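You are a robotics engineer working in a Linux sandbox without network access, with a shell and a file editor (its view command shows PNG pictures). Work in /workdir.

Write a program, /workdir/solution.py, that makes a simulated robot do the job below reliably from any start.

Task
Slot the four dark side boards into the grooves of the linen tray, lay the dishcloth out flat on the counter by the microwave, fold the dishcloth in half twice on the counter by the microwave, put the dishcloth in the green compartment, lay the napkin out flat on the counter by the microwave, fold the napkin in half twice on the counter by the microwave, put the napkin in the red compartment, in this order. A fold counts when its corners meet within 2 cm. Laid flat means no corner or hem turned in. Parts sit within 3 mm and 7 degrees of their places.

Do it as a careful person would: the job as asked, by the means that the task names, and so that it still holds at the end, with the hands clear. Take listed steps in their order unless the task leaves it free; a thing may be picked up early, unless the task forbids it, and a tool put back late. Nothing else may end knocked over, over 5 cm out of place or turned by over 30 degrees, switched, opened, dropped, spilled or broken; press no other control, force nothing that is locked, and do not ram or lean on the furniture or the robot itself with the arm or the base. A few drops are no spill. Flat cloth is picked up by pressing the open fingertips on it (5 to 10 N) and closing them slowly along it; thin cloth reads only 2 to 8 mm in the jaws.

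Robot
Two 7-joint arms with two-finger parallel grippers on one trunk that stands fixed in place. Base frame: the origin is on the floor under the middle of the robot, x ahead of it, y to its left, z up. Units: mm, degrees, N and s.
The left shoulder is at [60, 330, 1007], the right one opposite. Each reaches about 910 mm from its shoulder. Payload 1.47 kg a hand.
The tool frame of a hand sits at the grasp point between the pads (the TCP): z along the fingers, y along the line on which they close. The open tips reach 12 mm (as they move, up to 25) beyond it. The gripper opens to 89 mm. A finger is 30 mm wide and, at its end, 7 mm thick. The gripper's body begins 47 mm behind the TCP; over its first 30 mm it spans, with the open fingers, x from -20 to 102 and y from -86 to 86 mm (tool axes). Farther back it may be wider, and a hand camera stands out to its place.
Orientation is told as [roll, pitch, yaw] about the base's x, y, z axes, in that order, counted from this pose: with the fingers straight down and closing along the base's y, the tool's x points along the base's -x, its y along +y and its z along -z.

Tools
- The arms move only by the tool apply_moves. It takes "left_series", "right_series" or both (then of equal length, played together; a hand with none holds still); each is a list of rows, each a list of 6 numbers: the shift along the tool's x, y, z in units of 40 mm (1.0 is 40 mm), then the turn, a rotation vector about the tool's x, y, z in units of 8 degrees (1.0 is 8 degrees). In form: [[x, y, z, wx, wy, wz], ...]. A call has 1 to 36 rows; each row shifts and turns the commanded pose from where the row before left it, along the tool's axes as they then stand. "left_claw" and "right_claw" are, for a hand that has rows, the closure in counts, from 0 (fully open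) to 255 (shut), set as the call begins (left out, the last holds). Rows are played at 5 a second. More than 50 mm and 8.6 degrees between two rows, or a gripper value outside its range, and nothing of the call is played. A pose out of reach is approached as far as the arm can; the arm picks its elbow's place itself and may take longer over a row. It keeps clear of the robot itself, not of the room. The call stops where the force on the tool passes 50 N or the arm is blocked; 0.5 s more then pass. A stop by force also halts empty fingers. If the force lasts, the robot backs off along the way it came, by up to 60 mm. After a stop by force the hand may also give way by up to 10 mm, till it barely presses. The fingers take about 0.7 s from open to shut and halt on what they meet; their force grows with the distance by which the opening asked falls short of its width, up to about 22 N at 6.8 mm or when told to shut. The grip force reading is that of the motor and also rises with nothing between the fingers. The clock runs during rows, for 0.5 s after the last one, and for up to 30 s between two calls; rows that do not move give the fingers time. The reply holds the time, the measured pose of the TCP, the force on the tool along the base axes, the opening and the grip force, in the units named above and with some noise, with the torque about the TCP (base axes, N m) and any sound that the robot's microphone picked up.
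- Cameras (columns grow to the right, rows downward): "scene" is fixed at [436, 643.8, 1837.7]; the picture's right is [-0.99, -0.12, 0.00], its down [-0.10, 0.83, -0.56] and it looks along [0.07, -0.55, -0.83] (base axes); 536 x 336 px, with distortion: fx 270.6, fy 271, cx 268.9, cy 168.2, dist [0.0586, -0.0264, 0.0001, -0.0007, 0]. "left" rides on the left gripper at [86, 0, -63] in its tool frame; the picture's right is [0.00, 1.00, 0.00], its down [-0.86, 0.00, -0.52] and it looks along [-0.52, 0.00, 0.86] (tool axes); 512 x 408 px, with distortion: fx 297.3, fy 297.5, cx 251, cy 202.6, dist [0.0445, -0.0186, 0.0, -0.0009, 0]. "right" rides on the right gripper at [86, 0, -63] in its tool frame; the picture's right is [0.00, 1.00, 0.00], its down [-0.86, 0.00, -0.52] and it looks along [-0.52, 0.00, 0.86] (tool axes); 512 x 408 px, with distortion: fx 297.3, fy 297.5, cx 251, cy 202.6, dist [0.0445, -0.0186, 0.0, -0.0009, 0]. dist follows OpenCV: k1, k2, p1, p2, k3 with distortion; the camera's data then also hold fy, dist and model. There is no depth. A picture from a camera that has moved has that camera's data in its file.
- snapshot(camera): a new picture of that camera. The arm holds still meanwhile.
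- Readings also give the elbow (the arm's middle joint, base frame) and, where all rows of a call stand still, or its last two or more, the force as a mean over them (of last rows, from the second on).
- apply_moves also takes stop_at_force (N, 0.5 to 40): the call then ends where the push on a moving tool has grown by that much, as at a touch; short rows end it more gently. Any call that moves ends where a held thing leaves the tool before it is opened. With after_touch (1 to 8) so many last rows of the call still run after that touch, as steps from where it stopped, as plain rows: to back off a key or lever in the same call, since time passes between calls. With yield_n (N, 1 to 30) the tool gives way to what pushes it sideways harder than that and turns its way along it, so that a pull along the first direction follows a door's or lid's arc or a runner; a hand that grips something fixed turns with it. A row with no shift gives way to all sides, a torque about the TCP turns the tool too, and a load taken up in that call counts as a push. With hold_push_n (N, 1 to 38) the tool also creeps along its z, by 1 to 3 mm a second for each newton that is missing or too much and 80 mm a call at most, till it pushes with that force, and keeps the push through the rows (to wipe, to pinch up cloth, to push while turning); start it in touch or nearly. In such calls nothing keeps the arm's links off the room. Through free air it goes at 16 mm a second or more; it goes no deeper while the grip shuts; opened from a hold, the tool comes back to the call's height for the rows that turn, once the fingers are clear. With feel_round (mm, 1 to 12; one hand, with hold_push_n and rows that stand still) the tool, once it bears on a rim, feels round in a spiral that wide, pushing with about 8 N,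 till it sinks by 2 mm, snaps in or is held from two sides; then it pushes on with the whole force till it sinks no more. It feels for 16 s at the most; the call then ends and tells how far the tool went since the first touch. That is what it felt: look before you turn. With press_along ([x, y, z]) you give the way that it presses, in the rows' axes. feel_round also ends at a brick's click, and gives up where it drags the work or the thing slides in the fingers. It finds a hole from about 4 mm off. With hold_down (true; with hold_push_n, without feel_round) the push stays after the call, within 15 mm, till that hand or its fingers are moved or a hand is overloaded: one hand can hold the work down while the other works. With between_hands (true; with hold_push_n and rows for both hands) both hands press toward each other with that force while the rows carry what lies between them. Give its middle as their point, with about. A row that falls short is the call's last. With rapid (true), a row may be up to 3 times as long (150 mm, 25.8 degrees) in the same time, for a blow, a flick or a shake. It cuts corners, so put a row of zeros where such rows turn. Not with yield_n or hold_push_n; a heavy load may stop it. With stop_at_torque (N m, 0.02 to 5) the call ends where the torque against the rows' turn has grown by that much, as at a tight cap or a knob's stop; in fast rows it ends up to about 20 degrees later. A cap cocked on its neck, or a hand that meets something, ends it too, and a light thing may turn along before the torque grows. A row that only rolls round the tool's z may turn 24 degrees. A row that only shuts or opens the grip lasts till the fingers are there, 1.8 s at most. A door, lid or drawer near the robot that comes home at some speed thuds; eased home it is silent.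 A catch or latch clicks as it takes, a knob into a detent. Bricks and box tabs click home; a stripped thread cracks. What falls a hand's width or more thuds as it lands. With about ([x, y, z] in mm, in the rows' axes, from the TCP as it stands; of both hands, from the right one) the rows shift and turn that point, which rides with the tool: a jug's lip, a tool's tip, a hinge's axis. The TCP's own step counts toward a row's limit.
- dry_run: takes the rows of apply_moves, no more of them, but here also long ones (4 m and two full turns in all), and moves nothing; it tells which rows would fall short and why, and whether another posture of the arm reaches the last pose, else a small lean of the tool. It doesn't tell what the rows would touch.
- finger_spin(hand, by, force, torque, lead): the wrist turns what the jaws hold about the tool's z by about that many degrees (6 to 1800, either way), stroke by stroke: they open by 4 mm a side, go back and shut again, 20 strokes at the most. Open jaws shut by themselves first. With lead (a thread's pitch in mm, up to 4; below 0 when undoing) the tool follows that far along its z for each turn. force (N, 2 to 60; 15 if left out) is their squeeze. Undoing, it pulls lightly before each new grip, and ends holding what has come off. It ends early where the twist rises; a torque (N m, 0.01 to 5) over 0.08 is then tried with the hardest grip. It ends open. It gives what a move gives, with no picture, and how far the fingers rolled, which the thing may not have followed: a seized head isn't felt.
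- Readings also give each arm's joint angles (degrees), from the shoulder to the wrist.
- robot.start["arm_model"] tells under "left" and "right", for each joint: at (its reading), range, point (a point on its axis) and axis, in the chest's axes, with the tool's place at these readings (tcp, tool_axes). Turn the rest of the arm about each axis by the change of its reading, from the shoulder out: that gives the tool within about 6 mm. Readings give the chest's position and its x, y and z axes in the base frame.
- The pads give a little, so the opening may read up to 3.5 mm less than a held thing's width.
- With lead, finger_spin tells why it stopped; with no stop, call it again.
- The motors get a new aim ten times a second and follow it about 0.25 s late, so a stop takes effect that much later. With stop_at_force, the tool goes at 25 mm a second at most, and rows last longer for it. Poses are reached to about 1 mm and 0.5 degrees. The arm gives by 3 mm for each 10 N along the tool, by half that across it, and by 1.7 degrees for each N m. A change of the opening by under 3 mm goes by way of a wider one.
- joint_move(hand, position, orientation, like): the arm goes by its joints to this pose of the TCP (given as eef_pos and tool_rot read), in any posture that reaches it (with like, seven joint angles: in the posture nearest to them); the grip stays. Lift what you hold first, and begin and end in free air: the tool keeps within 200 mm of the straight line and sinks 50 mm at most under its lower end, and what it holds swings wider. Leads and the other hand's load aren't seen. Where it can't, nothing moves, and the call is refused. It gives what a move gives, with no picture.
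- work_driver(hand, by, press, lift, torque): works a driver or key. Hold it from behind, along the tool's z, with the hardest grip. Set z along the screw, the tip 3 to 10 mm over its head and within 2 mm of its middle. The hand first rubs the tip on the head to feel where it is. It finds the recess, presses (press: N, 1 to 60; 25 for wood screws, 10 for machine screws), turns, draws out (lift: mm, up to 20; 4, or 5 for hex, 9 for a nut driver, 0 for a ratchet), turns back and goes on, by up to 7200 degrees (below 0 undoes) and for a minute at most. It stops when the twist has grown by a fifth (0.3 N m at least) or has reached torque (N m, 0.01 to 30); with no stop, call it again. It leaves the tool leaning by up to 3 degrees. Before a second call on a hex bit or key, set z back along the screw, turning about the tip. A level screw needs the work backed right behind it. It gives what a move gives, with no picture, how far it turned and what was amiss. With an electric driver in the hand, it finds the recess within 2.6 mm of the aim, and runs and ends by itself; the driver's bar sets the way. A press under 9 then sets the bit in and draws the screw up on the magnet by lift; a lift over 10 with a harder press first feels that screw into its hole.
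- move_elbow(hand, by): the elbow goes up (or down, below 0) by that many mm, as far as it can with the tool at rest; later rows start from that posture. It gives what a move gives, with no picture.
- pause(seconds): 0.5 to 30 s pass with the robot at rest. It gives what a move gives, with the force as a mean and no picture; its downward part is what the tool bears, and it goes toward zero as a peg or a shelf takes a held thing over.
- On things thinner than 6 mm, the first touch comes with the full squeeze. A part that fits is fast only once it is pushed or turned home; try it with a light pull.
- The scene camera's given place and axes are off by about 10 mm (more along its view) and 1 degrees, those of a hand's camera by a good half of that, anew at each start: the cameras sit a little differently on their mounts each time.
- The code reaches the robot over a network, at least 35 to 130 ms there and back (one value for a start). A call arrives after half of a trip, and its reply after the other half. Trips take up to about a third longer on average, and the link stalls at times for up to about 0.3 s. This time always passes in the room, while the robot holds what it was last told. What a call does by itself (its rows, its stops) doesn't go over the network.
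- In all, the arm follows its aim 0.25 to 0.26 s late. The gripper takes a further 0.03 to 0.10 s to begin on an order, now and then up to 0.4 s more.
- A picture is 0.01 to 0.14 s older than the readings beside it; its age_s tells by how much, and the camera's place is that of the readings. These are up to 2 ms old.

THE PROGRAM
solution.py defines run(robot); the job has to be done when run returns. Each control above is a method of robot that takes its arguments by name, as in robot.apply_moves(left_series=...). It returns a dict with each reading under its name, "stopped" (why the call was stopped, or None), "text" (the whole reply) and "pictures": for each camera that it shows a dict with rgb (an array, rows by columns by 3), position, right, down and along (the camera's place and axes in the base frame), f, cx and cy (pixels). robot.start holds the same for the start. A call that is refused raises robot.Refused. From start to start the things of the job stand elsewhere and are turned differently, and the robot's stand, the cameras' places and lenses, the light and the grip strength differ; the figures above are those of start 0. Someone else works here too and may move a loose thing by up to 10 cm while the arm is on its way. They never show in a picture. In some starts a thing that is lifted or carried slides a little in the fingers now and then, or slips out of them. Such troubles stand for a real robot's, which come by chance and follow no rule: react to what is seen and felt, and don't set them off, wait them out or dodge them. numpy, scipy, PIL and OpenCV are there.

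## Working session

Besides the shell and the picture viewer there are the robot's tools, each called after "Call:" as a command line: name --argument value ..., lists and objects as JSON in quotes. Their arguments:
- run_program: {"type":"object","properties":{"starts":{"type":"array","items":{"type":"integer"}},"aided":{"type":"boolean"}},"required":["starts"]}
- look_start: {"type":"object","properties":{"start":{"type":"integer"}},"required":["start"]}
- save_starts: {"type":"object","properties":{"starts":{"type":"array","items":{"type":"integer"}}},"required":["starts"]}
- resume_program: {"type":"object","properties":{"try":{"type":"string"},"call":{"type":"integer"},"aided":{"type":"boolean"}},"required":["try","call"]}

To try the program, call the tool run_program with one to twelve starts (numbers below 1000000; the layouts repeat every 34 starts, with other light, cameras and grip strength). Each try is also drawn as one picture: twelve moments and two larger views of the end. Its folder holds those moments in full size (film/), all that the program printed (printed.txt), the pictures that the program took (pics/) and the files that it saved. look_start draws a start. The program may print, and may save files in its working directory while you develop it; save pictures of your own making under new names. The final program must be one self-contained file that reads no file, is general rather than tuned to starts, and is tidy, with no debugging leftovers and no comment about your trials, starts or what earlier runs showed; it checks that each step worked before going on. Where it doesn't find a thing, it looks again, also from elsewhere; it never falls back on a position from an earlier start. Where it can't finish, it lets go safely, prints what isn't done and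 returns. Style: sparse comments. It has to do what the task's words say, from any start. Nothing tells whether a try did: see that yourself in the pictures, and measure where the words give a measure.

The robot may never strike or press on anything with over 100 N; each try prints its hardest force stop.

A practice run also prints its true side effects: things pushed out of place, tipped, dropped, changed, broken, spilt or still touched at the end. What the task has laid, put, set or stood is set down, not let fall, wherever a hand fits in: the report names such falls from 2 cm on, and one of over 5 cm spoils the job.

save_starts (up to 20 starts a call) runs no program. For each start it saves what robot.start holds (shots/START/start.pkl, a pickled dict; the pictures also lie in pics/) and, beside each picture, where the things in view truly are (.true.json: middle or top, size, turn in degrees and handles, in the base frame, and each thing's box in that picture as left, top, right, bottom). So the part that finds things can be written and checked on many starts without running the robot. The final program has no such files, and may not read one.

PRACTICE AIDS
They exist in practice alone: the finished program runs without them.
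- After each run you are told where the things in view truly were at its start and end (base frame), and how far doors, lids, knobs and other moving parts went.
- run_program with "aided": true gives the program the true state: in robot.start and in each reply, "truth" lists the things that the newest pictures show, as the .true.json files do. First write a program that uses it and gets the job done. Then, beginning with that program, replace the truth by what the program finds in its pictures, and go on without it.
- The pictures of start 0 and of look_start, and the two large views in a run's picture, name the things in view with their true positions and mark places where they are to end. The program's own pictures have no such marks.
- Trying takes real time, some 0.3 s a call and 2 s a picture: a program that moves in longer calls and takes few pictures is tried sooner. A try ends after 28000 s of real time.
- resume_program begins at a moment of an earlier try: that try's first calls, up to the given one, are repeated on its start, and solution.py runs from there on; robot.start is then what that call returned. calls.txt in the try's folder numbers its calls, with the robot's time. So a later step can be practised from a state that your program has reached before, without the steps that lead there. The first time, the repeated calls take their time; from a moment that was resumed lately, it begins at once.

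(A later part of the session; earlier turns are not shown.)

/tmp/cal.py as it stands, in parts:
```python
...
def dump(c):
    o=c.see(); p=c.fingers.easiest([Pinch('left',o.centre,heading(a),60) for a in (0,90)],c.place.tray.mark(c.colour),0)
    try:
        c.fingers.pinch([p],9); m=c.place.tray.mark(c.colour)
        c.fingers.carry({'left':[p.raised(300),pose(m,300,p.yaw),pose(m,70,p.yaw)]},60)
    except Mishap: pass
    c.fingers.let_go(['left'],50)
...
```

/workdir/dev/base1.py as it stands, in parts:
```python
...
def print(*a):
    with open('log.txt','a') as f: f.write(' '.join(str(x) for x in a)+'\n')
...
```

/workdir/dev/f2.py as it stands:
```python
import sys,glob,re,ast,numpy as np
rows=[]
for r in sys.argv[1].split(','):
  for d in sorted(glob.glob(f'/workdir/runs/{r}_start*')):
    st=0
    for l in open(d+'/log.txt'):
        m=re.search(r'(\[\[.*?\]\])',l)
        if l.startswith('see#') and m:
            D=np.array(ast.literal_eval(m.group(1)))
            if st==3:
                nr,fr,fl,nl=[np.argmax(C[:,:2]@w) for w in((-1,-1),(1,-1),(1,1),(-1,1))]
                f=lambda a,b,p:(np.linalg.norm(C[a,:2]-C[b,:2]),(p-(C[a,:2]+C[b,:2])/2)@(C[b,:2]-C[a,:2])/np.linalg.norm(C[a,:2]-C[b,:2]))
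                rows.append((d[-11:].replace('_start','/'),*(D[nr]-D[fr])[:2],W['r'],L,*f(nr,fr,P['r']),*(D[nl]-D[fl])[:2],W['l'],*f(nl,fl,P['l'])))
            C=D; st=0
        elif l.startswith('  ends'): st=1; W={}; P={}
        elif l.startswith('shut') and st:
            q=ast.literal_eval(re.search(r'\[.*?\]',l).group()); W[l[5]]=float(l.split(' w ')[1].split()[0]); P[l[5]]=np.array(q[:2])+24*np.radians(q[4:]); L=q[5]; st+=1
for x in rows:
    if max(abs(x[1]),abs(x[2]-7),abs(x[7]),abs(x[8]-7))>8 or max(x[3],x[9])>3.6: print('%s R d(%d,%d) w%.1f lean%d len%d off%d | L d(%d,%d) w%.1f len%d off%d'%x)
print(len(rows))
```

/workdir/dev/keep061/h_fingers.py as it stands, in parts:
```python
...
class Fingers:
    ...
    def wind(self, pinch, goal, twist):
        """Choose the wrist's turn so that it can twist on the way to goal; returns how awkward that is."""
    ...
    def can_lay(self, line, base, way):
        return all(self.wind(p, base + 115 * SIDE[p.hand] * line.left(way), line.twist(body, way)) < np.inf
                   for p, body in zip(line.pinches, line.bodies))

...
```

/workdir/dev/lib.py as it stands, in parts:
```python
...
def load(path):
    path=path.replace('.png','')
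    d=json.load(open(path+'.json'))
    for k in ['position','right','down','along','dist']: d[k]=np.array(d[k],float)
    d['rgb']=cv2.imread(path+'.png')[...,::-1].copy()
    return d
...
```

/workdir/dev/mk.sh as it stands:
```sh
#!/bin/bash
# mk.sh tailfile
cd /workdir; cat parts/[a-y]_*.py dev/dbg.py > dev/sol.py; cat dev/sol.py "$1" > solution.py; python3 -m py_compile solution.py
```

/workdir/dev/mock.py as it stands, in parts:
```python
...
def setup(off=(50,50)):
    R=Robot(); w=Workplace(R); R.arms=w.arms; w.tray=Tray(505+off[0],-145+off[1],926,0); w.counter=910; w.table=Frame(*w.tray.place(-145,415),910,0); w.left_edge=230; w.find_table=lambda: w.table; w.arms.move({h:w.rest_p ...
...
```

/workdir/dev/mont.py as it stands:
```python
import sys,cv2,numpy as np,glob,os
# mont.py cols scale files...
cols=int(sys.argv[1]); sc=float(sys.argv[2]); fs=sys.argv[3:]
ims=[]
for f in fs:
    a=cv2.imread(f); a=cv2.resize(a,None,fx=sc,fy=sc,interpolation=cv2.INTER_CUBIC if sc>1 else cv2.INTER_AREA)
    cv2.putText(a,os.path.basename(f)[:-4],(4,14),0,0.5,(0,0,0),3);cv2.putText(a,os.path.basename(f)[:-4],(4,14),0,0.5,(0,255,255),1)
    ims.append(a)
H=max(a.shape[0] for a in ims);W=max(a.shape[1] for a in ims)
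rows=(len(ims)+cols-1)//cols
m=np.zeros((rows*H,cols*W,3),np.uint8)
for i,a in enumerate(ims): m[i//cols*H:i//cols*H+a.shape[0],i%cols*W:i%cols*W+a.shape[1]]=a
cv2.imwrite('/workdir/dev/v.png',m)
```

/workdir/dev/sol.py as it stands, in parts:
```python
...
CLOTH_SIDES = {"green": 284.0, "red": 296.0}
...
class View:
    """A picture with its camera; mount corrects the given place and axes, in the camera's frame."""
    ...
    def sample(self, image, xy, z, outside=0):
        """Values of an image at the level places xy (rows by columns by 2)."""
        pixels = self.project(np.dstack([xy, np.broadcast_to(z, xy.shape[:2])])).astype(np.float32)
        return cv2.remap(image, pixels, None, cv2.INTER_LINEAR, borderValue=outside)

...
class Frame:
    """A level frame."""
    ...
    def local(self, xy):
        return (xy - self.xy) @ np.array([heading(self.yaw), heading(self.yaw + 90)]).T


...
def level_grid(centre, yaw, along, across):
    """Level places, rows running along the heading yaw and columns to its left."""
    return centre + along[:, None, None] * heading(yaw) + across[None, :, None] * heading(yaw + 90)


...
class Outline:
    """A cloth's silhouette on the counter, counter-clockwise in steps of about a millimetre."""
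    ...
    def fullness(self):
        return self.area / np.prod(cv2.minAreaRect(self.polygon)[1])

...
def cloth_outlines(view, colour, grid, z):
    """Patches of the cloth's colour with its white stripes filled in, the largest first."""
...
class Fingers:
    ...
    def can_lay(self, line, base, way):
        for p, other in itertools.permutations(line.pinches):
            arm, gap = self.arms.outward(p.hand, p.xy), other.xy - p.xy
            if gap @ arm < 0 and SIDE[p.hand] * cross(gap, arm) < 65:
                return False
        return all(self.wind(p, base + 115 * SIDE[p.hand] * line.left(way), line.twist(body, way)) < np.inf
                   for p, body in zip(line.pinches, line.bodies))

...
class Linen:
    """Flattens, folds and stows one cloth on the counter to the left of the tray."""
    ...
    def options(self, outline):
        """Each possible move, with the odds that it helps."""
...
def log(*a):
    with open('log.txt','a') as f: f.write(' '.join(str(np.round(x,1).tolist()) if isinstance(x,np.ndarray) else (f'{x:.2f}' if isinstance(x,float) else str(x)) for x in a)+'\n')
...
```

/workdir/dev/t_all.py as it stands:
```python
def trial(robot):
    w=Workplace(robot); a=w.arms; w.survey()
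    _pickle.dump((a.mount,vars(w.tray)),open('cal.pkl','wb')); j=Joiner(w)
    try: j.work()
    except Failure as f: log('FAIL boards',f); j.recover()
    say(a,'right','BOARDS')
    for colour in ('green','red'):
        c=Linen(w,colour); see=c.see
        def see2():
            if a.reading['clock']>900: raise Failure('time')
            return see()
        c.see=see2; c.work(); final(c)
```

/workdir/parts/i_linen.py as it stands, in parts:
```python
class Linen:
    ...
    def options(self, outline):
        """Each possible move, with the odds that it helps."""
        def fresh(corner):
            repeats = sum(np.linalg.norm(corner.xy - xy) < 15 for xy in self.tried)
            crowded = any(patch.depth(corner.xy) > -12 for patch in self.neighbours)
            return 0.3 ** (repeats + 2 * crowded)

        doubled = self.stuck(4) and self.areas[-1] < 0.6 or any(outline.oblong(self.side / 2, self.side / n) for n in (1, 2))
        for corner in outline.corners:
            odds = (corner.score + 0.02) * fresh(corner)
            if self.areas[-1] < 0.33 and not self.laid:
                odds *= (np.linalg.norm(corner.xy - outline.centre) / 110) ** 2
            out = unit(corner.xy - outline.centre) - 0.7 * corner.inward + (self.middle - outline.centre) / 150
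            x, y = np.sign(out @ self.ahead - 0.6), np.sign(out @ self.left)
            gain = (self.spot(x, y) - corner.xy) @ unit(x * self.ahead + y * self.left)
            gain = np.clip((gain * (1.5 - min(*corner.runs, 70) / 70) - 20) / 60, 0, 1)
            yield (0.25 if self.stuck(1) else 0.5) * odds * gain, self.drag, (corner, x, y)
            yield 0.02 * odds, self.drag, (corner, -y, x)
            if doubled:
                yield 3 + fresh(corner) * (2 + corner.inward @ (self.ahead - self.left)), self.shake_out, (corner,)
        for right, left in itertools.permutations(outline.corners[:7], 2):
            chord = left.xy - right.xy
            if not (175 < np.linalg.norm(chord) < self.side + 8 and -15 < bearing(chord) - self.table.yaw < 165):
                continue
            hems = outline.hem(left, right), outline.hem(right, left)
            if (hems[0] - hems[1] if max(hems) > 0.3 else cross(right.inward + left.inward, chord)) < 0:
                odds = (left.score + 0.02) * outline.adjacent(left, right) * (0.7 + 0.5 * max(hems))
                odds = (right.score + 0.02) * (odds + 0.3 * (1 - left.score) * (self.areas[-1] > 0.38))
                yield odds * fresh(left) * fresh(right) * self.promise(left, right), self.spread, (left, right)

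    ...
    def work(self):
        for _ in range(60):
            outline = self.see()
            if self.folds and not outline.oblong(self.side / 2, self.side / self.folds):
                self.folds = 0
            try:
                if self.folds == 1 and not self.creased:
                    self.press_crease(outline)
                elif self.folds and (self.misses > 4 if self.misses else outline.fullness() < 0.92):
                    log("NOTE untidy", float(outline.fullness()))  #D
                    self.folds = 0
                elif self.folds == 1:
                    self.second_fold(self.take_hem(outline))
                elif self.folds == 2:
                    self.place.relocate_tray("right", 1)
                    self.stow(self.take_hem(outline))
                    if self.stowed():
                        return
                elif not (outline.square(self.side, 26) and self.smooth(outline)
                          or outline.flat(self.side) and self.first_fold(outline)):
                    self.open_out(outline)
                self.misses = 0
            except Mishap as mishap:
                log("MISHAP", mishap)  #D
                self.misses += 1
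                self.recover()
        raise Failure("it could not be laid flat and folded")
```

```bash
cd /workdir && python3 - <<'E'
import sys; sys.path.insert(0,'dev')
import re
p='parts/h_fingers.py'; s=open(p).read()
a=s.index("        for p, other in itertools.permutations(line.pinches):"); b=s.index("        return all(self.wind(p, base + 115")
s=s[:a]+s[b:]; open(p,'w').write(s)
p='parts/i_linen.py'; s=open(p).read()
s=s.replace("odds *= (np.linalg.norm(corner.xy - outline.centre) / 110) ** 2","odds *= 2 ** ((outline.centre - corner.xy) @ self.ahead / 90)")
open(p,'w').write(s)
E
dev/mk.sh dev/t_all.py; cat dev/mock.py | head -60
```

```text
import sys,os,pickle,glob; sys.path.insert(0,'/workdir/dev'); os.makedirs('/tmp/mock',exist_ok=True); os.chdir('/tmp/mock'); os.system('rm -f /tmp/mock/*')
import sol; from sol import *
from lib import load
class Robot:
    class Refused(Exception): pass
    def __init__(s):
        s.start=pickle.load(open('/workdir/shots/3/start.pkl','rb')); s.r=dict(s.start); s.t=0; s.arms=None
        s.P={h:np.array(s.start[h+'_eef_pos']) for h in HANDS}; s.R={h:Rotation.from_euler('xyz',s.start[h+'_tool_rot'],degrees=True).as_matrix()@FINGERS_DOWN for h in HANDS}; s.yaw={}
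    def apply_moves(s,**k):
        r=dict(s.r); a=s.arms
        for h in HANDS:
            s.yaw.setdefault(h,a.aim[h][3]); worst=0
            for row in k.get(h+'_series',[]):
                row=np.array(row); m=3 if k.get('rapid') else 1
                assert np.linalg.norm(row[:3])*40<=50*m+.01 and np.linalg.norm(row[3:])*8<=8.6*m+.01,row
                s.P[h]=s.P[h]+s.R[h]@row[:3]*40; s.R[h]=s.R[h]@Rotation.from_rotvec(row[3:]*8,degrees=True).as_matrix()
                p=pose_of(s.P[h],s.R[h],s.yaw[h]); s.yaw[h]=p[3]; w=SIDE[h]*(p[3]-bearing(a.outward(h,p)))
                if (a.span(h,p)>ARM_SPAN+8 or abs(w-180)>175) and not worst: print('  reach',h,p.round(),round(a.span(h,p)),round(w)); worst=1
                r[h+'_joint angles']=[0]*6+[w-180]
            if h+'_claw' in k: r[h+'_grip_width']=max(3,OPEN*(1-k[h+'_claw']/255))
            r[h+'_eef_pos']=s.P[h].tolist(); r[h+'_tool_rot']=Rotation.from_matrix(s.R[h]@FINGERS_DOWN).as_euler('xyz',degrees=True).tolist()
            r[h+'_force']=[0,0,max(0,936-s.P[h][2])*1.3]
        s.t+=0.5+0.2*max(len(k.get(h+'_series',[])) for h in HANDS); r['clock']=s.t; r['stopped']=None; s.r=r; return r
    def joint_move(s,**k): return s.r
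    def snapshot(s,camera): return dict(pictures={camera:s.pic},truth=[])
def setup(off=(50,50)):
    R=Robot(); w=Workplace(R); R.arms=w.arms; w.tray=Tray(505+off[0],-145+off[1],926,0); w.counter=910; w.table=Frame(*w.tray.place(-145,415),910,0); w.left_edge=230; w.find_table=lambda: w.table; w.arms.move({h:w.rest_pose(h) for h in HANDS}); return R,w
def rect(c,yaw,a,b):
    k=[c+x*a/2*heading(yaw)+y*b/2*heading(yaw+90) for x,y in((-1,-1),(1,-1),(1,1),(-1,1))]
    return Outline(np.concatenate([np.linspace(k[i-1],k[i],int(np.linalg.norm(k[i]-k[i-1])),endpoint=False) for i in range(4)]),True,np.zeros((0,2)))
if __name__=='__main__':
  for off in ((0,0),(50,50),(0,100),(-50,-50),(-50,50)):
    R,w=setup(off); sol.cloth_dye0=sol.cloth_dye; c=Linen(w,'green'); T=w.tray; print(off)
    R.pic=load(sorted(glob.glob('/workdir/runs/033_start3/pics/*left.png'))[-1]); c.see()
    o=rect(c.middle,0,284,284)
    c.areas=[1]
    for worth,act,det in c.options(o):
        if worth>0.3:
            ok=act(*det); print(' ',act.__name__,[(d.xy-T.xy).round().tolist() for d in det[:2]],ok,w.arms.aim['right'].round() if ok else ''); c.see()
    c.drag(o.corners[0],1,1)
    _co=sol.cloth_outlines; sol.cloth_outlines=lambda *a:[rect(T.mark('green'),0,240,140)]; print('  stowed',c.stowed()); sol.cloth_outlines=_co; c.stowed=lambda:True
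    F=w.table; seq=iter([o,o,o,rect(F.place(128,-78),0,286,144),rect(F.place(128,-78),0,286,144),rect(F.place(112,-78),3,144,144),rect(F.place(47,-78),3,144,144),o])
    c.see=lambda: next(seq); c.outlines=lambda h,k:[]; w.relocate_tray=lambda *a:0; c.shake_out(o.corners[0]); sol.judge=lambda c,o:True; c.work(); c.recover()
  os.system('grep -E "MISHAP|SHORT" log.txt | cut -c1-100 | head')
```

```bash
cd /workdir && cat > /tmp/h3.py <<'E'
import sys,glob,pickle,numpy as np
sys.path.insert(0,'/workdir/dev'); import mock; from mock import *
for d in sorted(glob.glob('/workdir/runs/056_start*')):
    seen=set()
    for f in sorted(glob.glob(d+'/k*.pkl')):
        k=pickle.load(open(f,'rb'))
        if k['kind']!='see' or k['colour'] in seen: continue
        seen.add(k['colour']); T=k['tray']
        R,w=setup(T['xy']-[360,270]); c=Linen(w,k['colour'])
        o=cloth_outlines(View(k['picture'],k['mount']),k['colour'],c.grid,T['z']+2)[0]; c.areas=[o.area/290**2]
        print(k['colour'],round(c.areas[0],2),[(round(float(x),3),a.__name__,(det[0].xy-T['xy']).astype(int).tolist(),[int(q) for q in det[1:] if np.isscalar(q)]) for x,a,det in sorted(c.options(o),key=lambda q:-q[0])[:3]])
E
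python3 /tmp/h3.py; python3 dev/mock.py | grep -v spread
```

```text
green 0.22 [(0.642, 'drag', [157, -100], [-1, 1]), (0.347, 'drag', [236, -32], [-1, 1]), (0.234, 'drag', [274, -13], [-1, 1])]
red 0.18 [(0.579, 'drag', [393, 21], [-1, -1]), (0.161, 'spread', [408, 212], []), (0.161, 'drag', [459, 224], [-1, 1])]
green 0.23 [(0.689, 'drag', [156, -100], [-1, 1]), (0.378, 'drag', [234, -32], [-1, 1]), (0.229, 'drag', [273, -12], [-1, 1])]
red 0.19 [(0.584, 'drag', [390, 21], [-1, -1]), (0.184, 'drag', [459, 222], [-1, 1]), (0.172, 'spread', [405, 211], [])]
green 0.23 [(0.687, 'drag', [157, -100], [-1, 1]), (0.389, 'drag', [236, -32], [-1, 1]), (0.251, 'drag', [275, -13], [-1, 1])]
red 0.18 [(0.594, 'drag', [392, 20], [-1, -1]), (0.197, 'spread', [408, 212], []), (0.165, 'drag', [459, 221], [-1, 1])]
green 0.21 [(0.676, 'drag', [158, -102], [-1, 1]), (0.322, 'drag', [236, -34], [-1, 1]), (0.181, 'drag', [273, -14], [-1, 1])]
red 0.18 [(0.575, 'drag', [392, 20], [-1, -1]), (0.179, 'spread', [408, 210], []), (0.17, 'drag', [461, 219], [-1, 1])]
green 0.23 [(0.665, 'drag', [156, -100], [-1, 1]), (0.39, 'drag', [235, -32], [-1, 1]), (0.24, 'drag', [274, -12], [-1, 1])]
red 0.19 [(0.59, 'drag', [391, 21], [-1, -1]), (0.161, 'drag', [458, 222], [-1, 1]), (0.154, 'spread', [406, 210], [])]
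green 0.23 [(0.688, 'drag', [156, -100], [-1, 1]), (0.389, 'drag', [234, -32], [-1, 1]), (0.242, 'drag', [273, -12], [-1, 1])]
green 0.23 [(0.683, 'drag', [157, -100], [-1, 1]), (0.397, 'drag', [236, -32], [-1, 1]), (0.227, 'drag', [274, -12], [-1, 1])]
green 0.24 [(0.726, 'drag', [156, -101], [-1, 1]), (0.398, 'drag', [234, -32], [-1, 1]), (0.257, 'drag', [275, -13], [-1, 1])]
green 0.23 [(0.69, 'drag', [157, -100], [-1, 1]), (0.378, 'drag', [236, -32], [-1, 1]), (0.236, 'drag', [274, -12], [-1, 1])]
red 0.18 [(0.58, 'drag', [392, 21], [-1, -1]), (0.166, 'spread', [408, 210], []), (0.149, 'drag', [458, 222], [-1, 1])]
green 0.23 [(0.713, 'drag', [158, -102], [-1, 1]), (0.413, 'drag', [236, -33], [-1, 1]), (0.23, 'drag', [275, -13], [-1, 1])]
red 0.18 [(0.588, 'drag', [392, 19], [-1, -1]), (0.164, 'spread', [408, 211], []), (0.159, 'drag', [458, 221], [-1, 1])]
green 0.21 [(0.659, 'drag', [159, -102], [-1, 1]), (0.327, 'drag', [236, -33], [-1, 1]), (0.188, 'drag', [177, -160], [-1, -1])]
green 0.22 [(0.637, 'drag', [157, -102], [-1, 1]), (0.392, 'drag', [236, -33], [-1, 1]), (0.223, 'drag', [274, -14], [-1, 1])]
(0, 0)
  stowed False
(50, 50)
  stowed False
(0, 100)
  stowed False
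(-50, -50)
  stowed False
(-50, 50)
  stowed False
```

```bash
cd /workdir && grep -v '^calib\|^  ' runs/056_start84/log.txt | head -30 | cut -c1-220; grep -n 'left the tool' -B3 -A3 runs/056_start84/calls.txt | head -30 | cut -c1-250; grep -l "board slipped out" runs/*/log.txt; grep -c . /dev/null; for d in runs/0*; do if grep -q 'closeup' $d/log.txt 2>/dev/null; then awk -v d=$d '/BOARDS|see#1 /{exit} /left the tool/{printf "%s %s %s %s %s| ", d,$2,$5,$6,prev} {prev=$1} END{}' $d/log.txt; fi; done
```

```text
closeup [0.0, 1.2]
closeup [16.5, 5.0]
closeup [0.3, -1.5]
closeup [-1.2, -2.0]
closeup [-1.5, -0.8]
closeup [0.7, 2.0]
offset [-0.5, 0.1] grasp [5.3, 5.0] inhand [6.8, 1.0]
regripped r t 109.90 rt 188 [599.5, -235.6, 985.6, -92.5, 0.8, 19.7] F [-0.5, -0.4, -0.4] w 6.00 27.10 q [118, -51, -91, 99, -35, 72, -56]
offset [-0.1, 0.2] grasp [6.8, 3.8] inhand [6.0, 1.2]
corner [ 0.8  0.7 -4.1 -0.2 -0.  -0.2] r t 119.80 rt 206 [599.7, -234.9, 985.7, -90.2, -0.0, 22.3] F [0.4, -0.4, -0.9] w 6.00 27.40 q [118, -52, -90, 99, -34, 72, -59]
slid [ 0.2 -1.4 -4.5 -0.1 -0.1 -0.2] r t 121.00 rt 208 [599.1, -240.0, 985.3, -90.1, -0.1, 22.3] F [-0.7, 0.1, -0.2] w 6.00 26.60 q [117, -52, -90, 99, -34, 72, -60]
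down [ 0.6  0.7  0.  -0.   0.  -0.3] r t 123.40 rt 212 [599.5, -235.9, 974.6, -90.0, -0.0, 19.7] F [-0.7, -0.9, 4.8] w 6.00 27.50 q [119, -51, -92, 99, -35, 72, -58]
pressed -1.8 r t 128.90 rt 220 [599.5, -240.9, 996.7, -90.0, -0.0, 19.7] F [0.1, -0.7, 0.8] w 0.10 22.20 q [118, -50, -90, 97, -34, 75, -59]
tray [505.0, -144.3] 0.06
closeup [-0.5, -1.3]
offset [0.6, 0.4] grasp [5.9, 3.9] inhand [6.2, 2.3]
regripped r t 149.80 rt 250 [599.0, -40.6, 987.3, -87.4, -0.8, 20.2] F [-0.1, 1.0, -0.4] w 6.20 27.50 q [148, -57, -94, 87, -43, 73, -42]
offset [0.1, 0.4] grasp [6.2, 5.5] inhand [5.7, 1.0]
corner [ 0.1  0.6 -3.9  0.1 -0.2  0.3] r t 159.90 rt 264 [599.0, -39.2, 987.6, -89.9, -0.2, 22.8] F [-0.3, -0.4, -0.4] w 6.20 27.30 q [146, -57, -93, 89, -42, 70, -40]
slid [ 0.3 -1.1 -4.2  0.1 -0.2  0.3] r t 161.10 rt 266 [599.2, -43.9, 987.3, -89.9, -0.2, 22.8] F [-0.8, -0.4, 0.8] w 6.20 27.30 q [145, -57, -93, 90, -42, 70, -40]
down [-0.  -0.3 -0.3 -0.  -0.2  0.1] r t 163.50 rt 268 [598.9, -41.0, 976.0, -90.0, -0.2, 20.1] F [-0.8, -1.0, 5.1] w 6.20 27.40 q [147, -56, -95, 89, -43, 71, -39]
pressed -1.7 r t 169.20 rt 274 [599.7, -45.7, 996.8, -89.9, -0.3, 20.2] F [-0.7, -0.2, 0.4] w 0.00 22.20 q [147, -55, -94, 87, -42, 73, -40]
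tray [505.0, -144.1] 0.07
closeup None
closeup None
closeup [0.2, 0.5]
closeup None
closeup None
closeup None
closeup None
0
runs/036_start22 95.80 row 8 closeup| 
```

```bash
cd /workdir && sed -n 28,85p runs/056_start84/calls.txt | cut -c1-130; ls runs/056_start84/pics | head -70 | grep png | tr '\n' ' '; for d in runs/056_start*; do echo $d $(awk '/BOARDS/{exit} /closeup/{printf "c"} /regripped/{printf "R"} /pressed/{printf "P "} /MISHAP/{printf "!"}' $d/log.txt); done
```

```text
28 27.2 s snapshot
29 28.3 s apply_moves
30 28.4 s snapshot
31 32.8 s apply_moves
32 33.0 s snapshot
33 35.6 s apply_moves
34 36.6 s apply_moves
35 38.2 s apply_moves
36 39.2 s apply_moves
37 40.7 s apply_moves
38 40.8 s snapshot
39 42.0 s apply_moves
40 42.1 s snapshot
41 46.2 s apply_moves
42 46.3 s snapshot
43 48.8 s apply_moves
44 54.4 s apply_moves
45 56.0 s apply_moves
46 57.0 s apply_moves
47 58.3 s apply_moves
48 58.4 s snapshot
49 59.5 s apply_moves
50 59.8 s snapshot
51 63.8 s apply_moves
52 63.9 s snapshot
53 66.5 s apply_moves
54 67.6 s apply_moves
55 68.9 s apply_moves
56 69.0 s snapshot
57 70.1 s apply_moves
58 70.3 s snapshot
59 74.0 s apply_moves
60 74.1 s snapshot
61 76.7 s apply_moves
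62 77.9 s apply_moves
63 79.1 s apply_moves
64 79.2 s snapshot
65 80.4 s apply_moves
66 80.5 s snapshot
67 84.3 s apply_moves
68 84.4 s snapshot
69 87.0 s apply_moves
70 88.0 s apply_moves
71 89.2 s apply_moves
72 89.4 s snapshot
73 90.4 s apply_moves
74 90.5 s snapshot
75 94.3 s apply_moves
76 94.4 s snapshot
77 97.1 s apply_moves
78 98.1 s apply_moves
79 99.9 s apply_moves
80 102.5 s apply_moves
81 102.6 s snapshot
82 103.6 s apply_moves
83 106.5 s apply_moves
84 107.7 s apply_moves
85 108.9 s apply_moves
000_left.png 000_right.png 000_scene.png 003_left.png 006_left.png 008_left.png 010_left.png 012_left.png 015_left.png 018_right.png 021_right.png 023_right.png 025_right.png 027_right.png 030_right.png 032_right.png 034_right.png 037_right.png 044_right.png 046_right.png 049_right.png 056_right.png 059_right.png 061_right.png 066_right.png 068_right.png 071_right.png 076_right.png 078_right.png 081_right.png 085_right.png 088_right.png 090_right.png 097_right.png 107_right.png runs/056_start101 cP cP cP c!RP
runs/056_start69 cP cP cP cP
runs/056_start71 cP cP cP cP
runs/056_start72 cP cP cP cP
runs/056_start73 cP cP cP cP
runs/056_start74 cP cP cP ccRP
runs/056_start76 cP cP ccRP cRP
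runs/056_start77 cP cP cP cP
runs/056_start82 cP c!RP cP c!RP
runs/056_start84 ccccccRP cRP cccccccc
runs/056_start89 cP cP cP c
runs/056_start98 cP cP cP cP
```

```bash
cd /workdir && P=runs/056_start84/pics; python3 dev/mont.py 4 0.7 $P/032_right.png $P/037_right.png $P/044_right.png $P/049_right.png $P/059_right.png $P/061_right.png $P/071_right.png $(ls $P/*right.png | sed -n 45p)
```

```text
(no output)
```

View /workdir/dev/v.png

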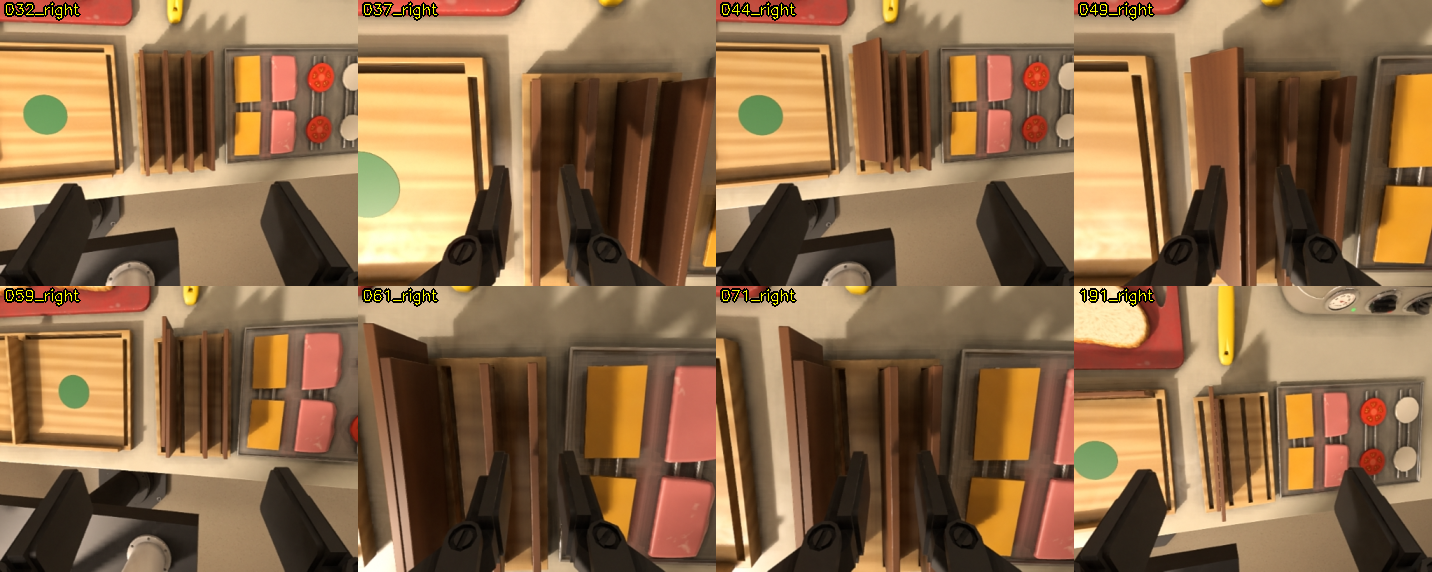

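```bash
cd /workdir && cat > /tmp/sh.py <<'E'
import glob,re,ast,numpy as np
def K(l):
    m=re.search(r'\[\[.*\]\]',l)
    if not m: return None
    k=np.array(ast.literal_eval(m.group())); d=np.linalg.norm(k[:,None]-k,axis=2)
    return [int(d[i,(i+1)%4]) for i in range(4)],[int(d[0,2]),int(d[1,3])],l.split(']]')[1].strip()
for d in sorted(glob.glob('/workdir/runs/0*_start*')):
    try: L=open(d+'/log.txt').read().split('\n')
    except: continue
    for i,l in enumerate(L):
        if l.startswith('  do shake'):
            b=[x for x in L[:i] if x.startswith('see#')][-1]; a=[x for x in L[i:] if x.startswith('see#')][:1]; s=[x for x in L[i:i+4] if x.startswith('shut')][:1]
            print(d[14:],K(b),s and re.search(r' w (\S+)',s[0]).group(1),a and K(a[0]))
E
python3 /tmp/sh.py; python3 dev/f2.py 054 056 063
```

```text
045_start15 ([241, 23, 173, 69], [230, 188], '0.30 958') 1.90 ([152, 74, 74, 49], [122, 117], '0.26 948')
045_start15 ([169, 103, 74, 49], [122, 126], '0.28 940') 2.00 ([175, 7, 33, 179], [182, 32], '0.22 962')
045_start2 ([76, 233, 139, 263], [223, 309], '0.38 956') 2.80 ([136, 161, 108, 121], [32, 256], '0.29 964')
045_start2 ([194, 154, 135, 81], [63, 231], '0.34 943') 8.80 ([76, 111, 77, 37], [108, 56], '0.24 960')
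045_start22 ([100, 236, 153, 227], [266, 260], '0.47 943') 2.40 ([107, 130, 18, 222], [221, 137], '0.31 951')
045_start22 ([113, 15, 30, 114], [125, 30], '0.27 939') 3.30 ([61, 46, 14, 32], [24, 38], '0.19 980 GAP4 61')
045_start35 ([76, 25, 81, 77], [62, 68], '0.31 935 GAP4 81') 2.40 ([142, 139, 120, 72], [182, 82], '0.34 952')
045_start37 ([20, 39, 36, 22], [40, 17], '0.27 940 GAP4 40') 8.60 ([19, 31, 58, 70], [18, 72], '0.27 961 GAP4 72')
045_start37 ([217, 147, 168, 98], [75, 294], '0.31 953') 3.60 ([154, 189, 119, 163], [46, 306], '0.41 959')
045_start39 ([229, 252, 242, 245], [255, 25], '0.35 960') 2.40 ([22, 234, 252, 34], [256, 39], '0.29 976')
045_start67 ([277, 227, 68, 212], [195, 295], '0.74 948') 8.30 ([139, 102, 125, 139], [37, 163], '0.39 949')
049_start56 ([197, 94, 108, 158], [157, 55], '0.29 952') 2.00 ([172, 116, 144, 62], [192, 152], '0.35 953')
051_start48 ([224, 230, 275, 169], [265, 85], '0.47 940') 2.70 ([111, 222, 261, 38], [298, 79], '0.32 957')
053_start2 ([7, 7, 4, 15], [15, 8], '0.23 933 GAP4 15') 2.80 ([14, 53, 7, 51], [44, 59], '0.18 951 GAP4 59')
056_start74 ([22, 38, 218, 194], [48, 189], '0.32 947') 7.40 ([136, 91, 97, 120], [48, 147], '0.25 966')
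056_start76 ([6, 34, 52, 32], [30, 35], '0.29 934 GAP4 52') 8.00 ([162, 166, 91, 76], [16, 195], '0.31 955')
056_start76 ([245, 219, 224, 30], [197, 250], '0.63 945') 2.40 ([30, 123, 167, 49], [119, 60], '0.26 964')
056_start76 ([28, 150, 163, 40], [152, 66], '0.23 963') 2.50 ([205, 171, 92, 31], [74, 200], '0.34 950')
056_start77 ([195, 156, 268, 180], [270, 114], '0.43 935') 3.30 ([106, 23, 144, 91], [82, 164], '0.25 960')
056_start77 ([235, 7, 260, 29], [242, 254], '0.44 920 GAP2 7 29') 2.20 ([73, 75, 59, 163], [116, 115], '0.29 954')
056_start89 ([14, 5, 17, 13], [18, 16], '0.25 925 GAP4 18') 8.80 ([121, 4, 102, 24], [117, 106], '0.28 952')
056_start89 ([123, 16, 119, 19], [133, 109], '0.33 946') 2.80 ([90, 54, 139, 45], [138, 84], '0.28 958')
056_start89 ([67, 51, 145, 47], [114, 107], '0.28 944') 2.70 ([151, 127, 148, 130], [277, 28], '0.26 966')
056_start98 ([16, 22, 11, 12], [16, 11], '0.26 937 GAP4 22') 2.50 ([175, 160, 11, 48], [47, 162], '0.33 943')
056_start98 ([215, 207, 277, 129], [239, 331], '0.57 944') 0.10 ([217, 208, 279, 127], [238, 332], '0.56 940')
056_start98 ([217, 208, 279, 127], [238, 332], '0.56 940') 1.70 ([52, 49, 59, 39], [98, 13], '0.23 970')
063_start37 ([153, 249, 264, 112], [278, 44], '0.42 938') 2.20 ([72, 136, 97, 194], [102, 233], '0.30 959')
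/054/2 R d(-5,-13) w3.3 lean5 len285 off-7 | L d(-13,8) w2.6 len280 off-1
054/22 R d(13,6) w2.7 lean0 len284 off-4 | L d(5,10) w2.3 len287 off0
054/34 R d(-10,18) w1.9 lean0 len278 off6 | L d(3,5) w2.1 len290 off0
054/35 R d(-10,8) w2.3 lean0 len291 off1 | L d(2,4) w2.0 len290 off0
054/48 R d(7,-1) w2.8 lean0 len282 off0 | L d(7,30) w2.1 len273 off9
054/56 R d(4,-5) w2.3 lean0 len275 off0 | L d(1,14) w2.8 len282 off0
18
```

```bash
cd /workdir && cat > dev/strips.py <<'E'
import sys,glob,pickle,numpy as np,cv2
sys.path.insert(0,'/workdir/dev'); import sol as S
rows=[]
for d in sorted(glob.glob('/workdir/runs/0[456][0-9]_start*')):
    if d[14:17]<'049': continue
    n=0
    for f in sorted(glob.glob(d+'/k*.pkl')):
        k=pickle.load(open(f,'rb'))
        if k['kind']!='see': continue
        n=n+1 if k['folds']==1 else 0
        if n not in(1,2) or not k['truth']: continue
        T=k['tray']; F=S.Frame(*T['xy'],T['z'],T['yaw']); g=S.level_grid(T['xy'],T['yaw'],np.arange(-75.,545),np.arange(-255.,285))
        v=S.View(k['picture'],k['mount']); o=S.cloth_outlines(v,k['colour'],g,T['z']+2)[0]
        rows.append(dict(name=d[14:].replace('start','')+'#%d'%k['tile'],n=n,k=k,pts=o.points,c=np.array(k['truth']['own_corners'])))
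pickle.dump(rows,open('/tmp/strips.pkl','wb')); print(len(rows))
E
python3 dev/strips.py; cat > /tmp/s2.py <<'E'
import sys,pickle,numpy as np,cv2
sys.path.insert(0,'/workdir/dev'); import sol as S
R=[r for r in pickle.load(open('/tmp/strips.pkl','rb')) if r['n']==2]; out=[]
for r in R:
    k=r['k']; T=k['tray']; F=S.Frame(*T['xy'],T['z'],T['yaw']); o=S.Outline(r['pts'],True,np.zeros((0,2))); c=r['c'][np.argsort(r['c'][:,0])]
    r['g']=(np.linalg.norm(c[0]-c[1]),np.linalg.norm(c[2]-c[3])); r['o']=o; r['F']=F
    x,y=F.local(o.points).T; side=S.CLOTH_SIDES[k['colour']]
    r['txt']='%s g %d %d dn %s df %s full %.3f x0 %d len %+d wn %+d wf %+d'%(r['name'],*r['g'],np.abs(c[0]-c[1]).astype(int),np.abs(c[2]-c[3]).astype(int),o.fullness(),x.min(),np.ptp(x)-side,np.ptp(y[x<x.min()+40])-side/2,np.ptp(y[x>x.max()-40])-side/2)
R.sort(key=lambda r:-max(r['g']))
if __name__=='__main__':
    print(len(R))
    for r in R[:34]: print(r['txt'])
    print(np.sort([round(r['o'].fullness(),3) for r in R if max(r['g'])<13]))
    ims=[]
    for r in R[:16]:
        k=r['k']; v=S.View(k['picture'],k['mount']); g=S.level_grid(r['o'].centre,0,np.arange(-170.,170,.8),np.arange(-95.,100,1.))[::-1,::-1]
        im=v.sample(v.rgb,g,912)[...,::-1].copy()
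        for c in r['c']: cv2.circle(im,(int(g[0,0,1]-c[1]),int((g[0,0,0]-c[0])/.8)),2,(0,255,255),-1)
        cv2.putText(im,r['name'],(3,14),0,.5,(255,0,255),1); ims.append(im)
    cv2.imwrite('/workdir/dev/v.png',np.vstack([np.hstack(ims[:8]),np.hstack(ims[8:])]))
E
python3 /tmp/s2.py
```

```text
181
88
051_35#7 g 37 18 dn [20 30 10] df [18  1  4] full 0.864 x0 -18 len +10 wn +11 wf -1
054_48#8 g 8 35 dn [7 1 4] df [ 8 29 18] full 0.947 x0 -19 len +9 wn -3 wf +0
056_77#20 g 32 10 dn [ 8 18 26] df [10  4  0] full 0.961 x0 -19 len -3 wn +1 wf +0
052_56#8 g 23 29 dn [21  4 10] df [23 15 12] full 0.906 x0 -19 len +8 wn -9 wf -1
049_48#19 g 28 8 dn [18 17 14] df [1 1 8] full 0.955 x0 -22 len +0 wn +0 wf -4
049_22#25 g 27 2 dn [ 9 25  5] df [2 1 0] full 0.935 x0 -22 len -5 wn -2 wf -2
063_7#12 g 25 20 dn [14 21  6] df [19  5  5] full 0.920 x0 9 len +16 wn +0 wf -3
053_26#11 g 9 25 dn [9 2 1] df [21 14  1] full 0.960 x0 -19 len +6 wn -7 wf -10
056_76#9 g 20 7 dn [ 3  4 20] df [7 2 2] full 0.947 x0 -21 len -2 wn -7 wf -6
053_48#7 g 19 3 dn [11  6 15] df [0 3 0] full 0.961 x0 -17 len -5 wn -2 wf +0
049_34#12 g 19 7 dn [ 3  1 19] df [5 5 3] full 0.955 x0 -21 len +1 wn -8 wf -6
051_26#7 g 17 3 dn [15  6  7] df [2 3 0] full 0.951 x0 -16 len -4 wn -1 wf +0
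054_34#16 g 17 1 dn [11 12  6] df [0 1 0] full 0.945 x0 -16 len -2 wn -1 wf -2
056_72#21 g 17 9 dn [10  5 13] df [9 2 2] full 0.954 x0 -20 len +1 wn +0 wf -2
054_35#16 g 16 1 dn [11  2 12] df [0 1 0] full 0.961 x0 -18 len -2 wn -1 wf +0
053_7#9 g 16 8 dn [ 7  8 12] df [8 2 1] full 0.957 x0 -18 len +3 wn -3 wf -3
051_15#7 g 15 3 dn [ 8  6 12] df [1 3 0] full 0.950 x0 -17 len -1 wn -2 wf -1
056_98#9 g 15 6 dn [ 2 15  2] df [3 3 5] full 0.946 x0 -21 len +0 wn -4 wf -6
051_34#8 g 14 10 dn [ 8  4 12] df [9 2 4] full 0.947 x0 -16 len +0 wn +0 wf -4
049_7#6 g 14 14 dn [11  9  1] df [14  1  5] full 0.904 x0 -25 len +9 wn +0 wf +0
054_2#10 g 13 14 dn [ 5 13  0] df [12  7  5] full 0.946 x0 -29 len +4 wn -1 wf +0
054_22#10 g 14 5 dn [14  0  1] df [4 3 2] full 0.963 x0 -20 len +2 wn -7 wf -5
052_39#14 g 13 2 dn [7 9 8] df [2 1 0] full 0.965 x0 -17 len -2 wn -2 wf -1
053_34#10 g 13 7 dn [ 0  5 13] df [7 1 1] full 0.932 x0 -19 len +4 wn +0 wf -7
053_67#7 g 13 3 dn [ 7  0 12] df [3 2 0] full 0.951 x0 -18 len -2 wn -3 wf +0
056_84#21 g 13 5 dn [ 8  4 10] df [3 4 0] full 0.956 x0 -18 len -1 wn -1 wf -1
053_2#7 g 13 2 dn [ 5  2 12] df [1 2 0] full 0.951 x0 -17 len -1 wn -2 wf +0
051_2#7 g 12 3 dn [ 3  3 12] df [0 3 0] full 0.939 x0 -19 len +2 wn +0 wf +0
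049_2#6 g 12 5 dn [ 6  5 10] df [4 3 2] full 0.955 x0 -20 len +0 wn -6 wf -5
054_26#13 g 12 4 dn [9 5 7] df [3 3 1] full 0.962 x0 -19 len -6 wn -2 wf +0
051_7#9 g 12 9 dn [ 5  2 11] df [9 2 2] full 0.949 x0 -16 len -2 wn -2 wf -3
053_37#12 g 12 4 dn [8 2 9] df [4 2 2] full 0.953 x0 -21 len +1 wn +0 wf -3
053_39#8 g 12 6 dn [ 3  4 11] df [1 6 0] full 0.953 x0 -21 len +0 wn +0 wf -3
054_56#8 g 11 6 dn [ 2  4 11] df [2 6 1] full 0.953 x0 -21 len +0 wn -10 wf -6
[0.937 0.939 0.942 0.944 0.945 0.945 0.946 0.946 0.947 0.947 0.948 0.948
 0.949 0.949 0.949 0.949 0.949 0.95  0.95  0.951 0.951 0.951 0.951 0.952
 0.952 0.952 0.952 0.953 0.953 0.953 0.953 0.953 0.953 0.953 0.954 0.955
 0.955 0.955 0.955 0.956 0.957 0.957 0.958 0.958 0.958 0.959 0.959 0.959
 0.959 0.96  0.961 0.962 0.962 0.962 0.962 0.962 0.963 0.964 0.965 0.966
 0.967]
```

View /workdir/dev/v.png

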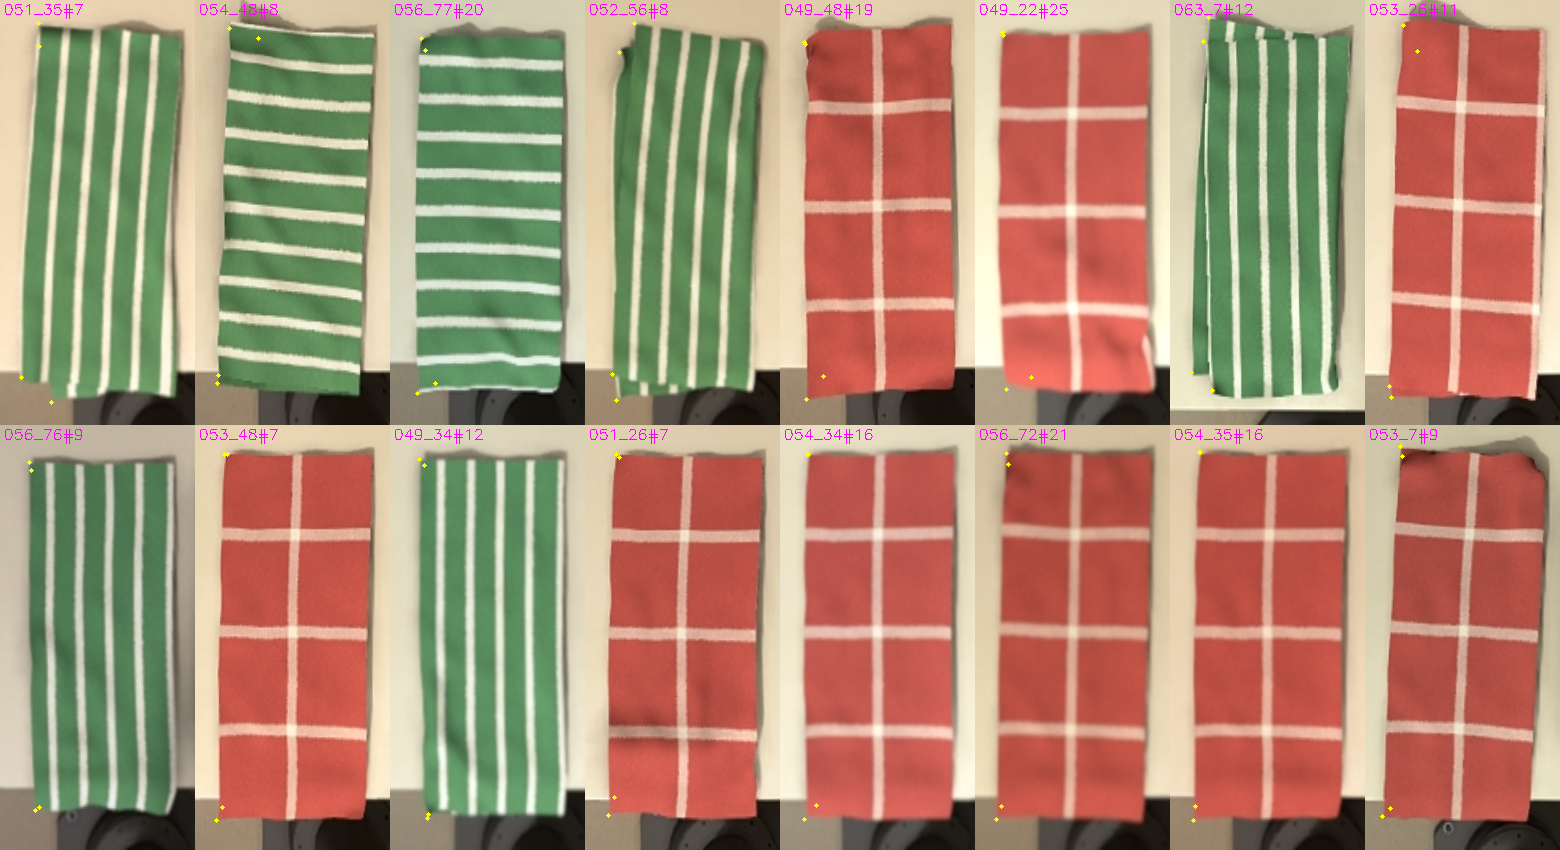

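```bash
cd /workdir && cat > /tmp/p.py <<'E'
import glob,re
o=[]
for d in sorted(glob.glob('/workdir/runs/0[456]*_start*')):
    if d[14:17]<'049': continue
    try: L=open(d+'/log.txt').read().split('\n')
    except: continue
    last=''
    for i,l in enumerate(L):
        if l.startswith('see#'):
            if 'GAP4' in l and 'GAP2' in last and 'folded?' in L[i+1]: o.append((int(l.split()[-1]),L[i+1].split('folded? ')[1].replace('.0',''),d[14:].replace('start','')))
            if d[14:17]=='063' and 'GAP2' in l and 'GAP2' in last: print(l.split(']]')[1],L[i+1])
            last=l
print(len(o)); print(*sorted(o)[::-1][:26],sep='\n'); print(sorted(x[1][-4:] for x in o if x[0]<15))
E
python3 /tmp/p.py
```

```text
 0.51 922 GAP2 5 6   folded? [289.0, 137.0] 0.96
 0.52 924 GAP2 3 7   folded? [290.0, 137.0] 0.96
 0.51 924 GAP2 3 9   folded? [286.0, 143.0] 0.94
 0.50 922 GAP2 5 9   folded? [289.0, 138.0] 0.95
 0.53 921 GAP2 4 8   folded? [144.0, 283.0] 0.96
 0.51 922 GAP2 4 6   folded? [286.0, 137.0] 0.96
 0.52 921 GAP2 5 6   folded? [143.0, 283.0] 0.96
 0.51 920 GAP2 2 4   folded? [142.0, 282.0] 0.96
 0.51 920 GAP2 3 4   folded? [142.0, 279.0] 0.95
 0.51 921 GAP2 3 4   hem left -35 11.00 24.00 0.00
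 0.47 920 GAP2 4 17   folded? [142.0, 250.0] 0.94
 0.50 931 GAP2 4 16   hem left -35 11.00 17.00 0.00
 0.52 926 GAP2 20 25   folded? [146.0, 299.0] 0.92
 0.52 926 GAP2 20 25 NOTE enough
67
(76, '[149, 172] 0.88', '051_35')
(52, '[150, 153] 0.85', '056_76')
(28, '[147, 150] 0.93', '049_48')
(28, '[137, 149] 0.91', '052_56')
(27, '[147, 149] 0.96', '051_37')
(24, '[136, 152] 0.91', '049_7')
(23, '[149, 150] 0.95', '051_56')
(23, '[143, 147] 0.96', '053_26')
(22, '[144, 142] 0.91', '056_98')
(22, '[138, 143] 0.95', '049_34')
(21, '[146, 148] 0.96', '054_34')
(21, '[141, 142] 0.94', '063_2')
(21, '[136, 148] 0.94', '049_15')
(20, '[147, 149] 0.97', '051_7')
(19, '[148, 149] 0.96', '051_39')
(18, '[149, 150] 0.94', '053_7')
(18, '[140, 144] 0.94', '052_22')
(18, '[136, 144] 0.96', '054_48')
(17, '[140, 150] 0.95', '053_39')
(17, '[140, 150] 0.91', '049_37')
(17, '[138, 142] 0.95', '054_34')
(16, '[141, 142] 0.93', '056_73')
(16, '[138, 147] 0.93', '056_84')
(16, '[135, 143] 0.94', '049_35')
(15, '[140, 139] 0.93', '063_26')
(15, '[138, 142] 0.95', '063_15')
['0.93', '0.93', '0.93', '0.93', '0.93', '0.94', '0.94', '0.94', '0.94', '0.94', '0.94', '0.94', '0.94', '0.95', '0.95', '0.95', '0.95', '0.95', '0.95', '0.95', '0.95', '0.95', '0.95', '0.95', '0.95', '0.95', '0.95', '0.95', '0.95', '0.95', '0.96', '0.96', '0.96', '0.96', '0.96', '0.96', '0.96', '0.96', '0.96', '0.96', '0.96']
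```

```bash
cd /workdir && sed -i 's/outline.fullness() < 0.92)/outline.fullness() < 0.925)/' parts/i_linen.py && sed -i 's/>900/>760/' dev/t_all.py && dev/mk.sh dev/t_all.py && python3 dev/mock.py | grep -v spread | tail -3
```

```text
  stowed False
(-50, 50)
  stowed False
```

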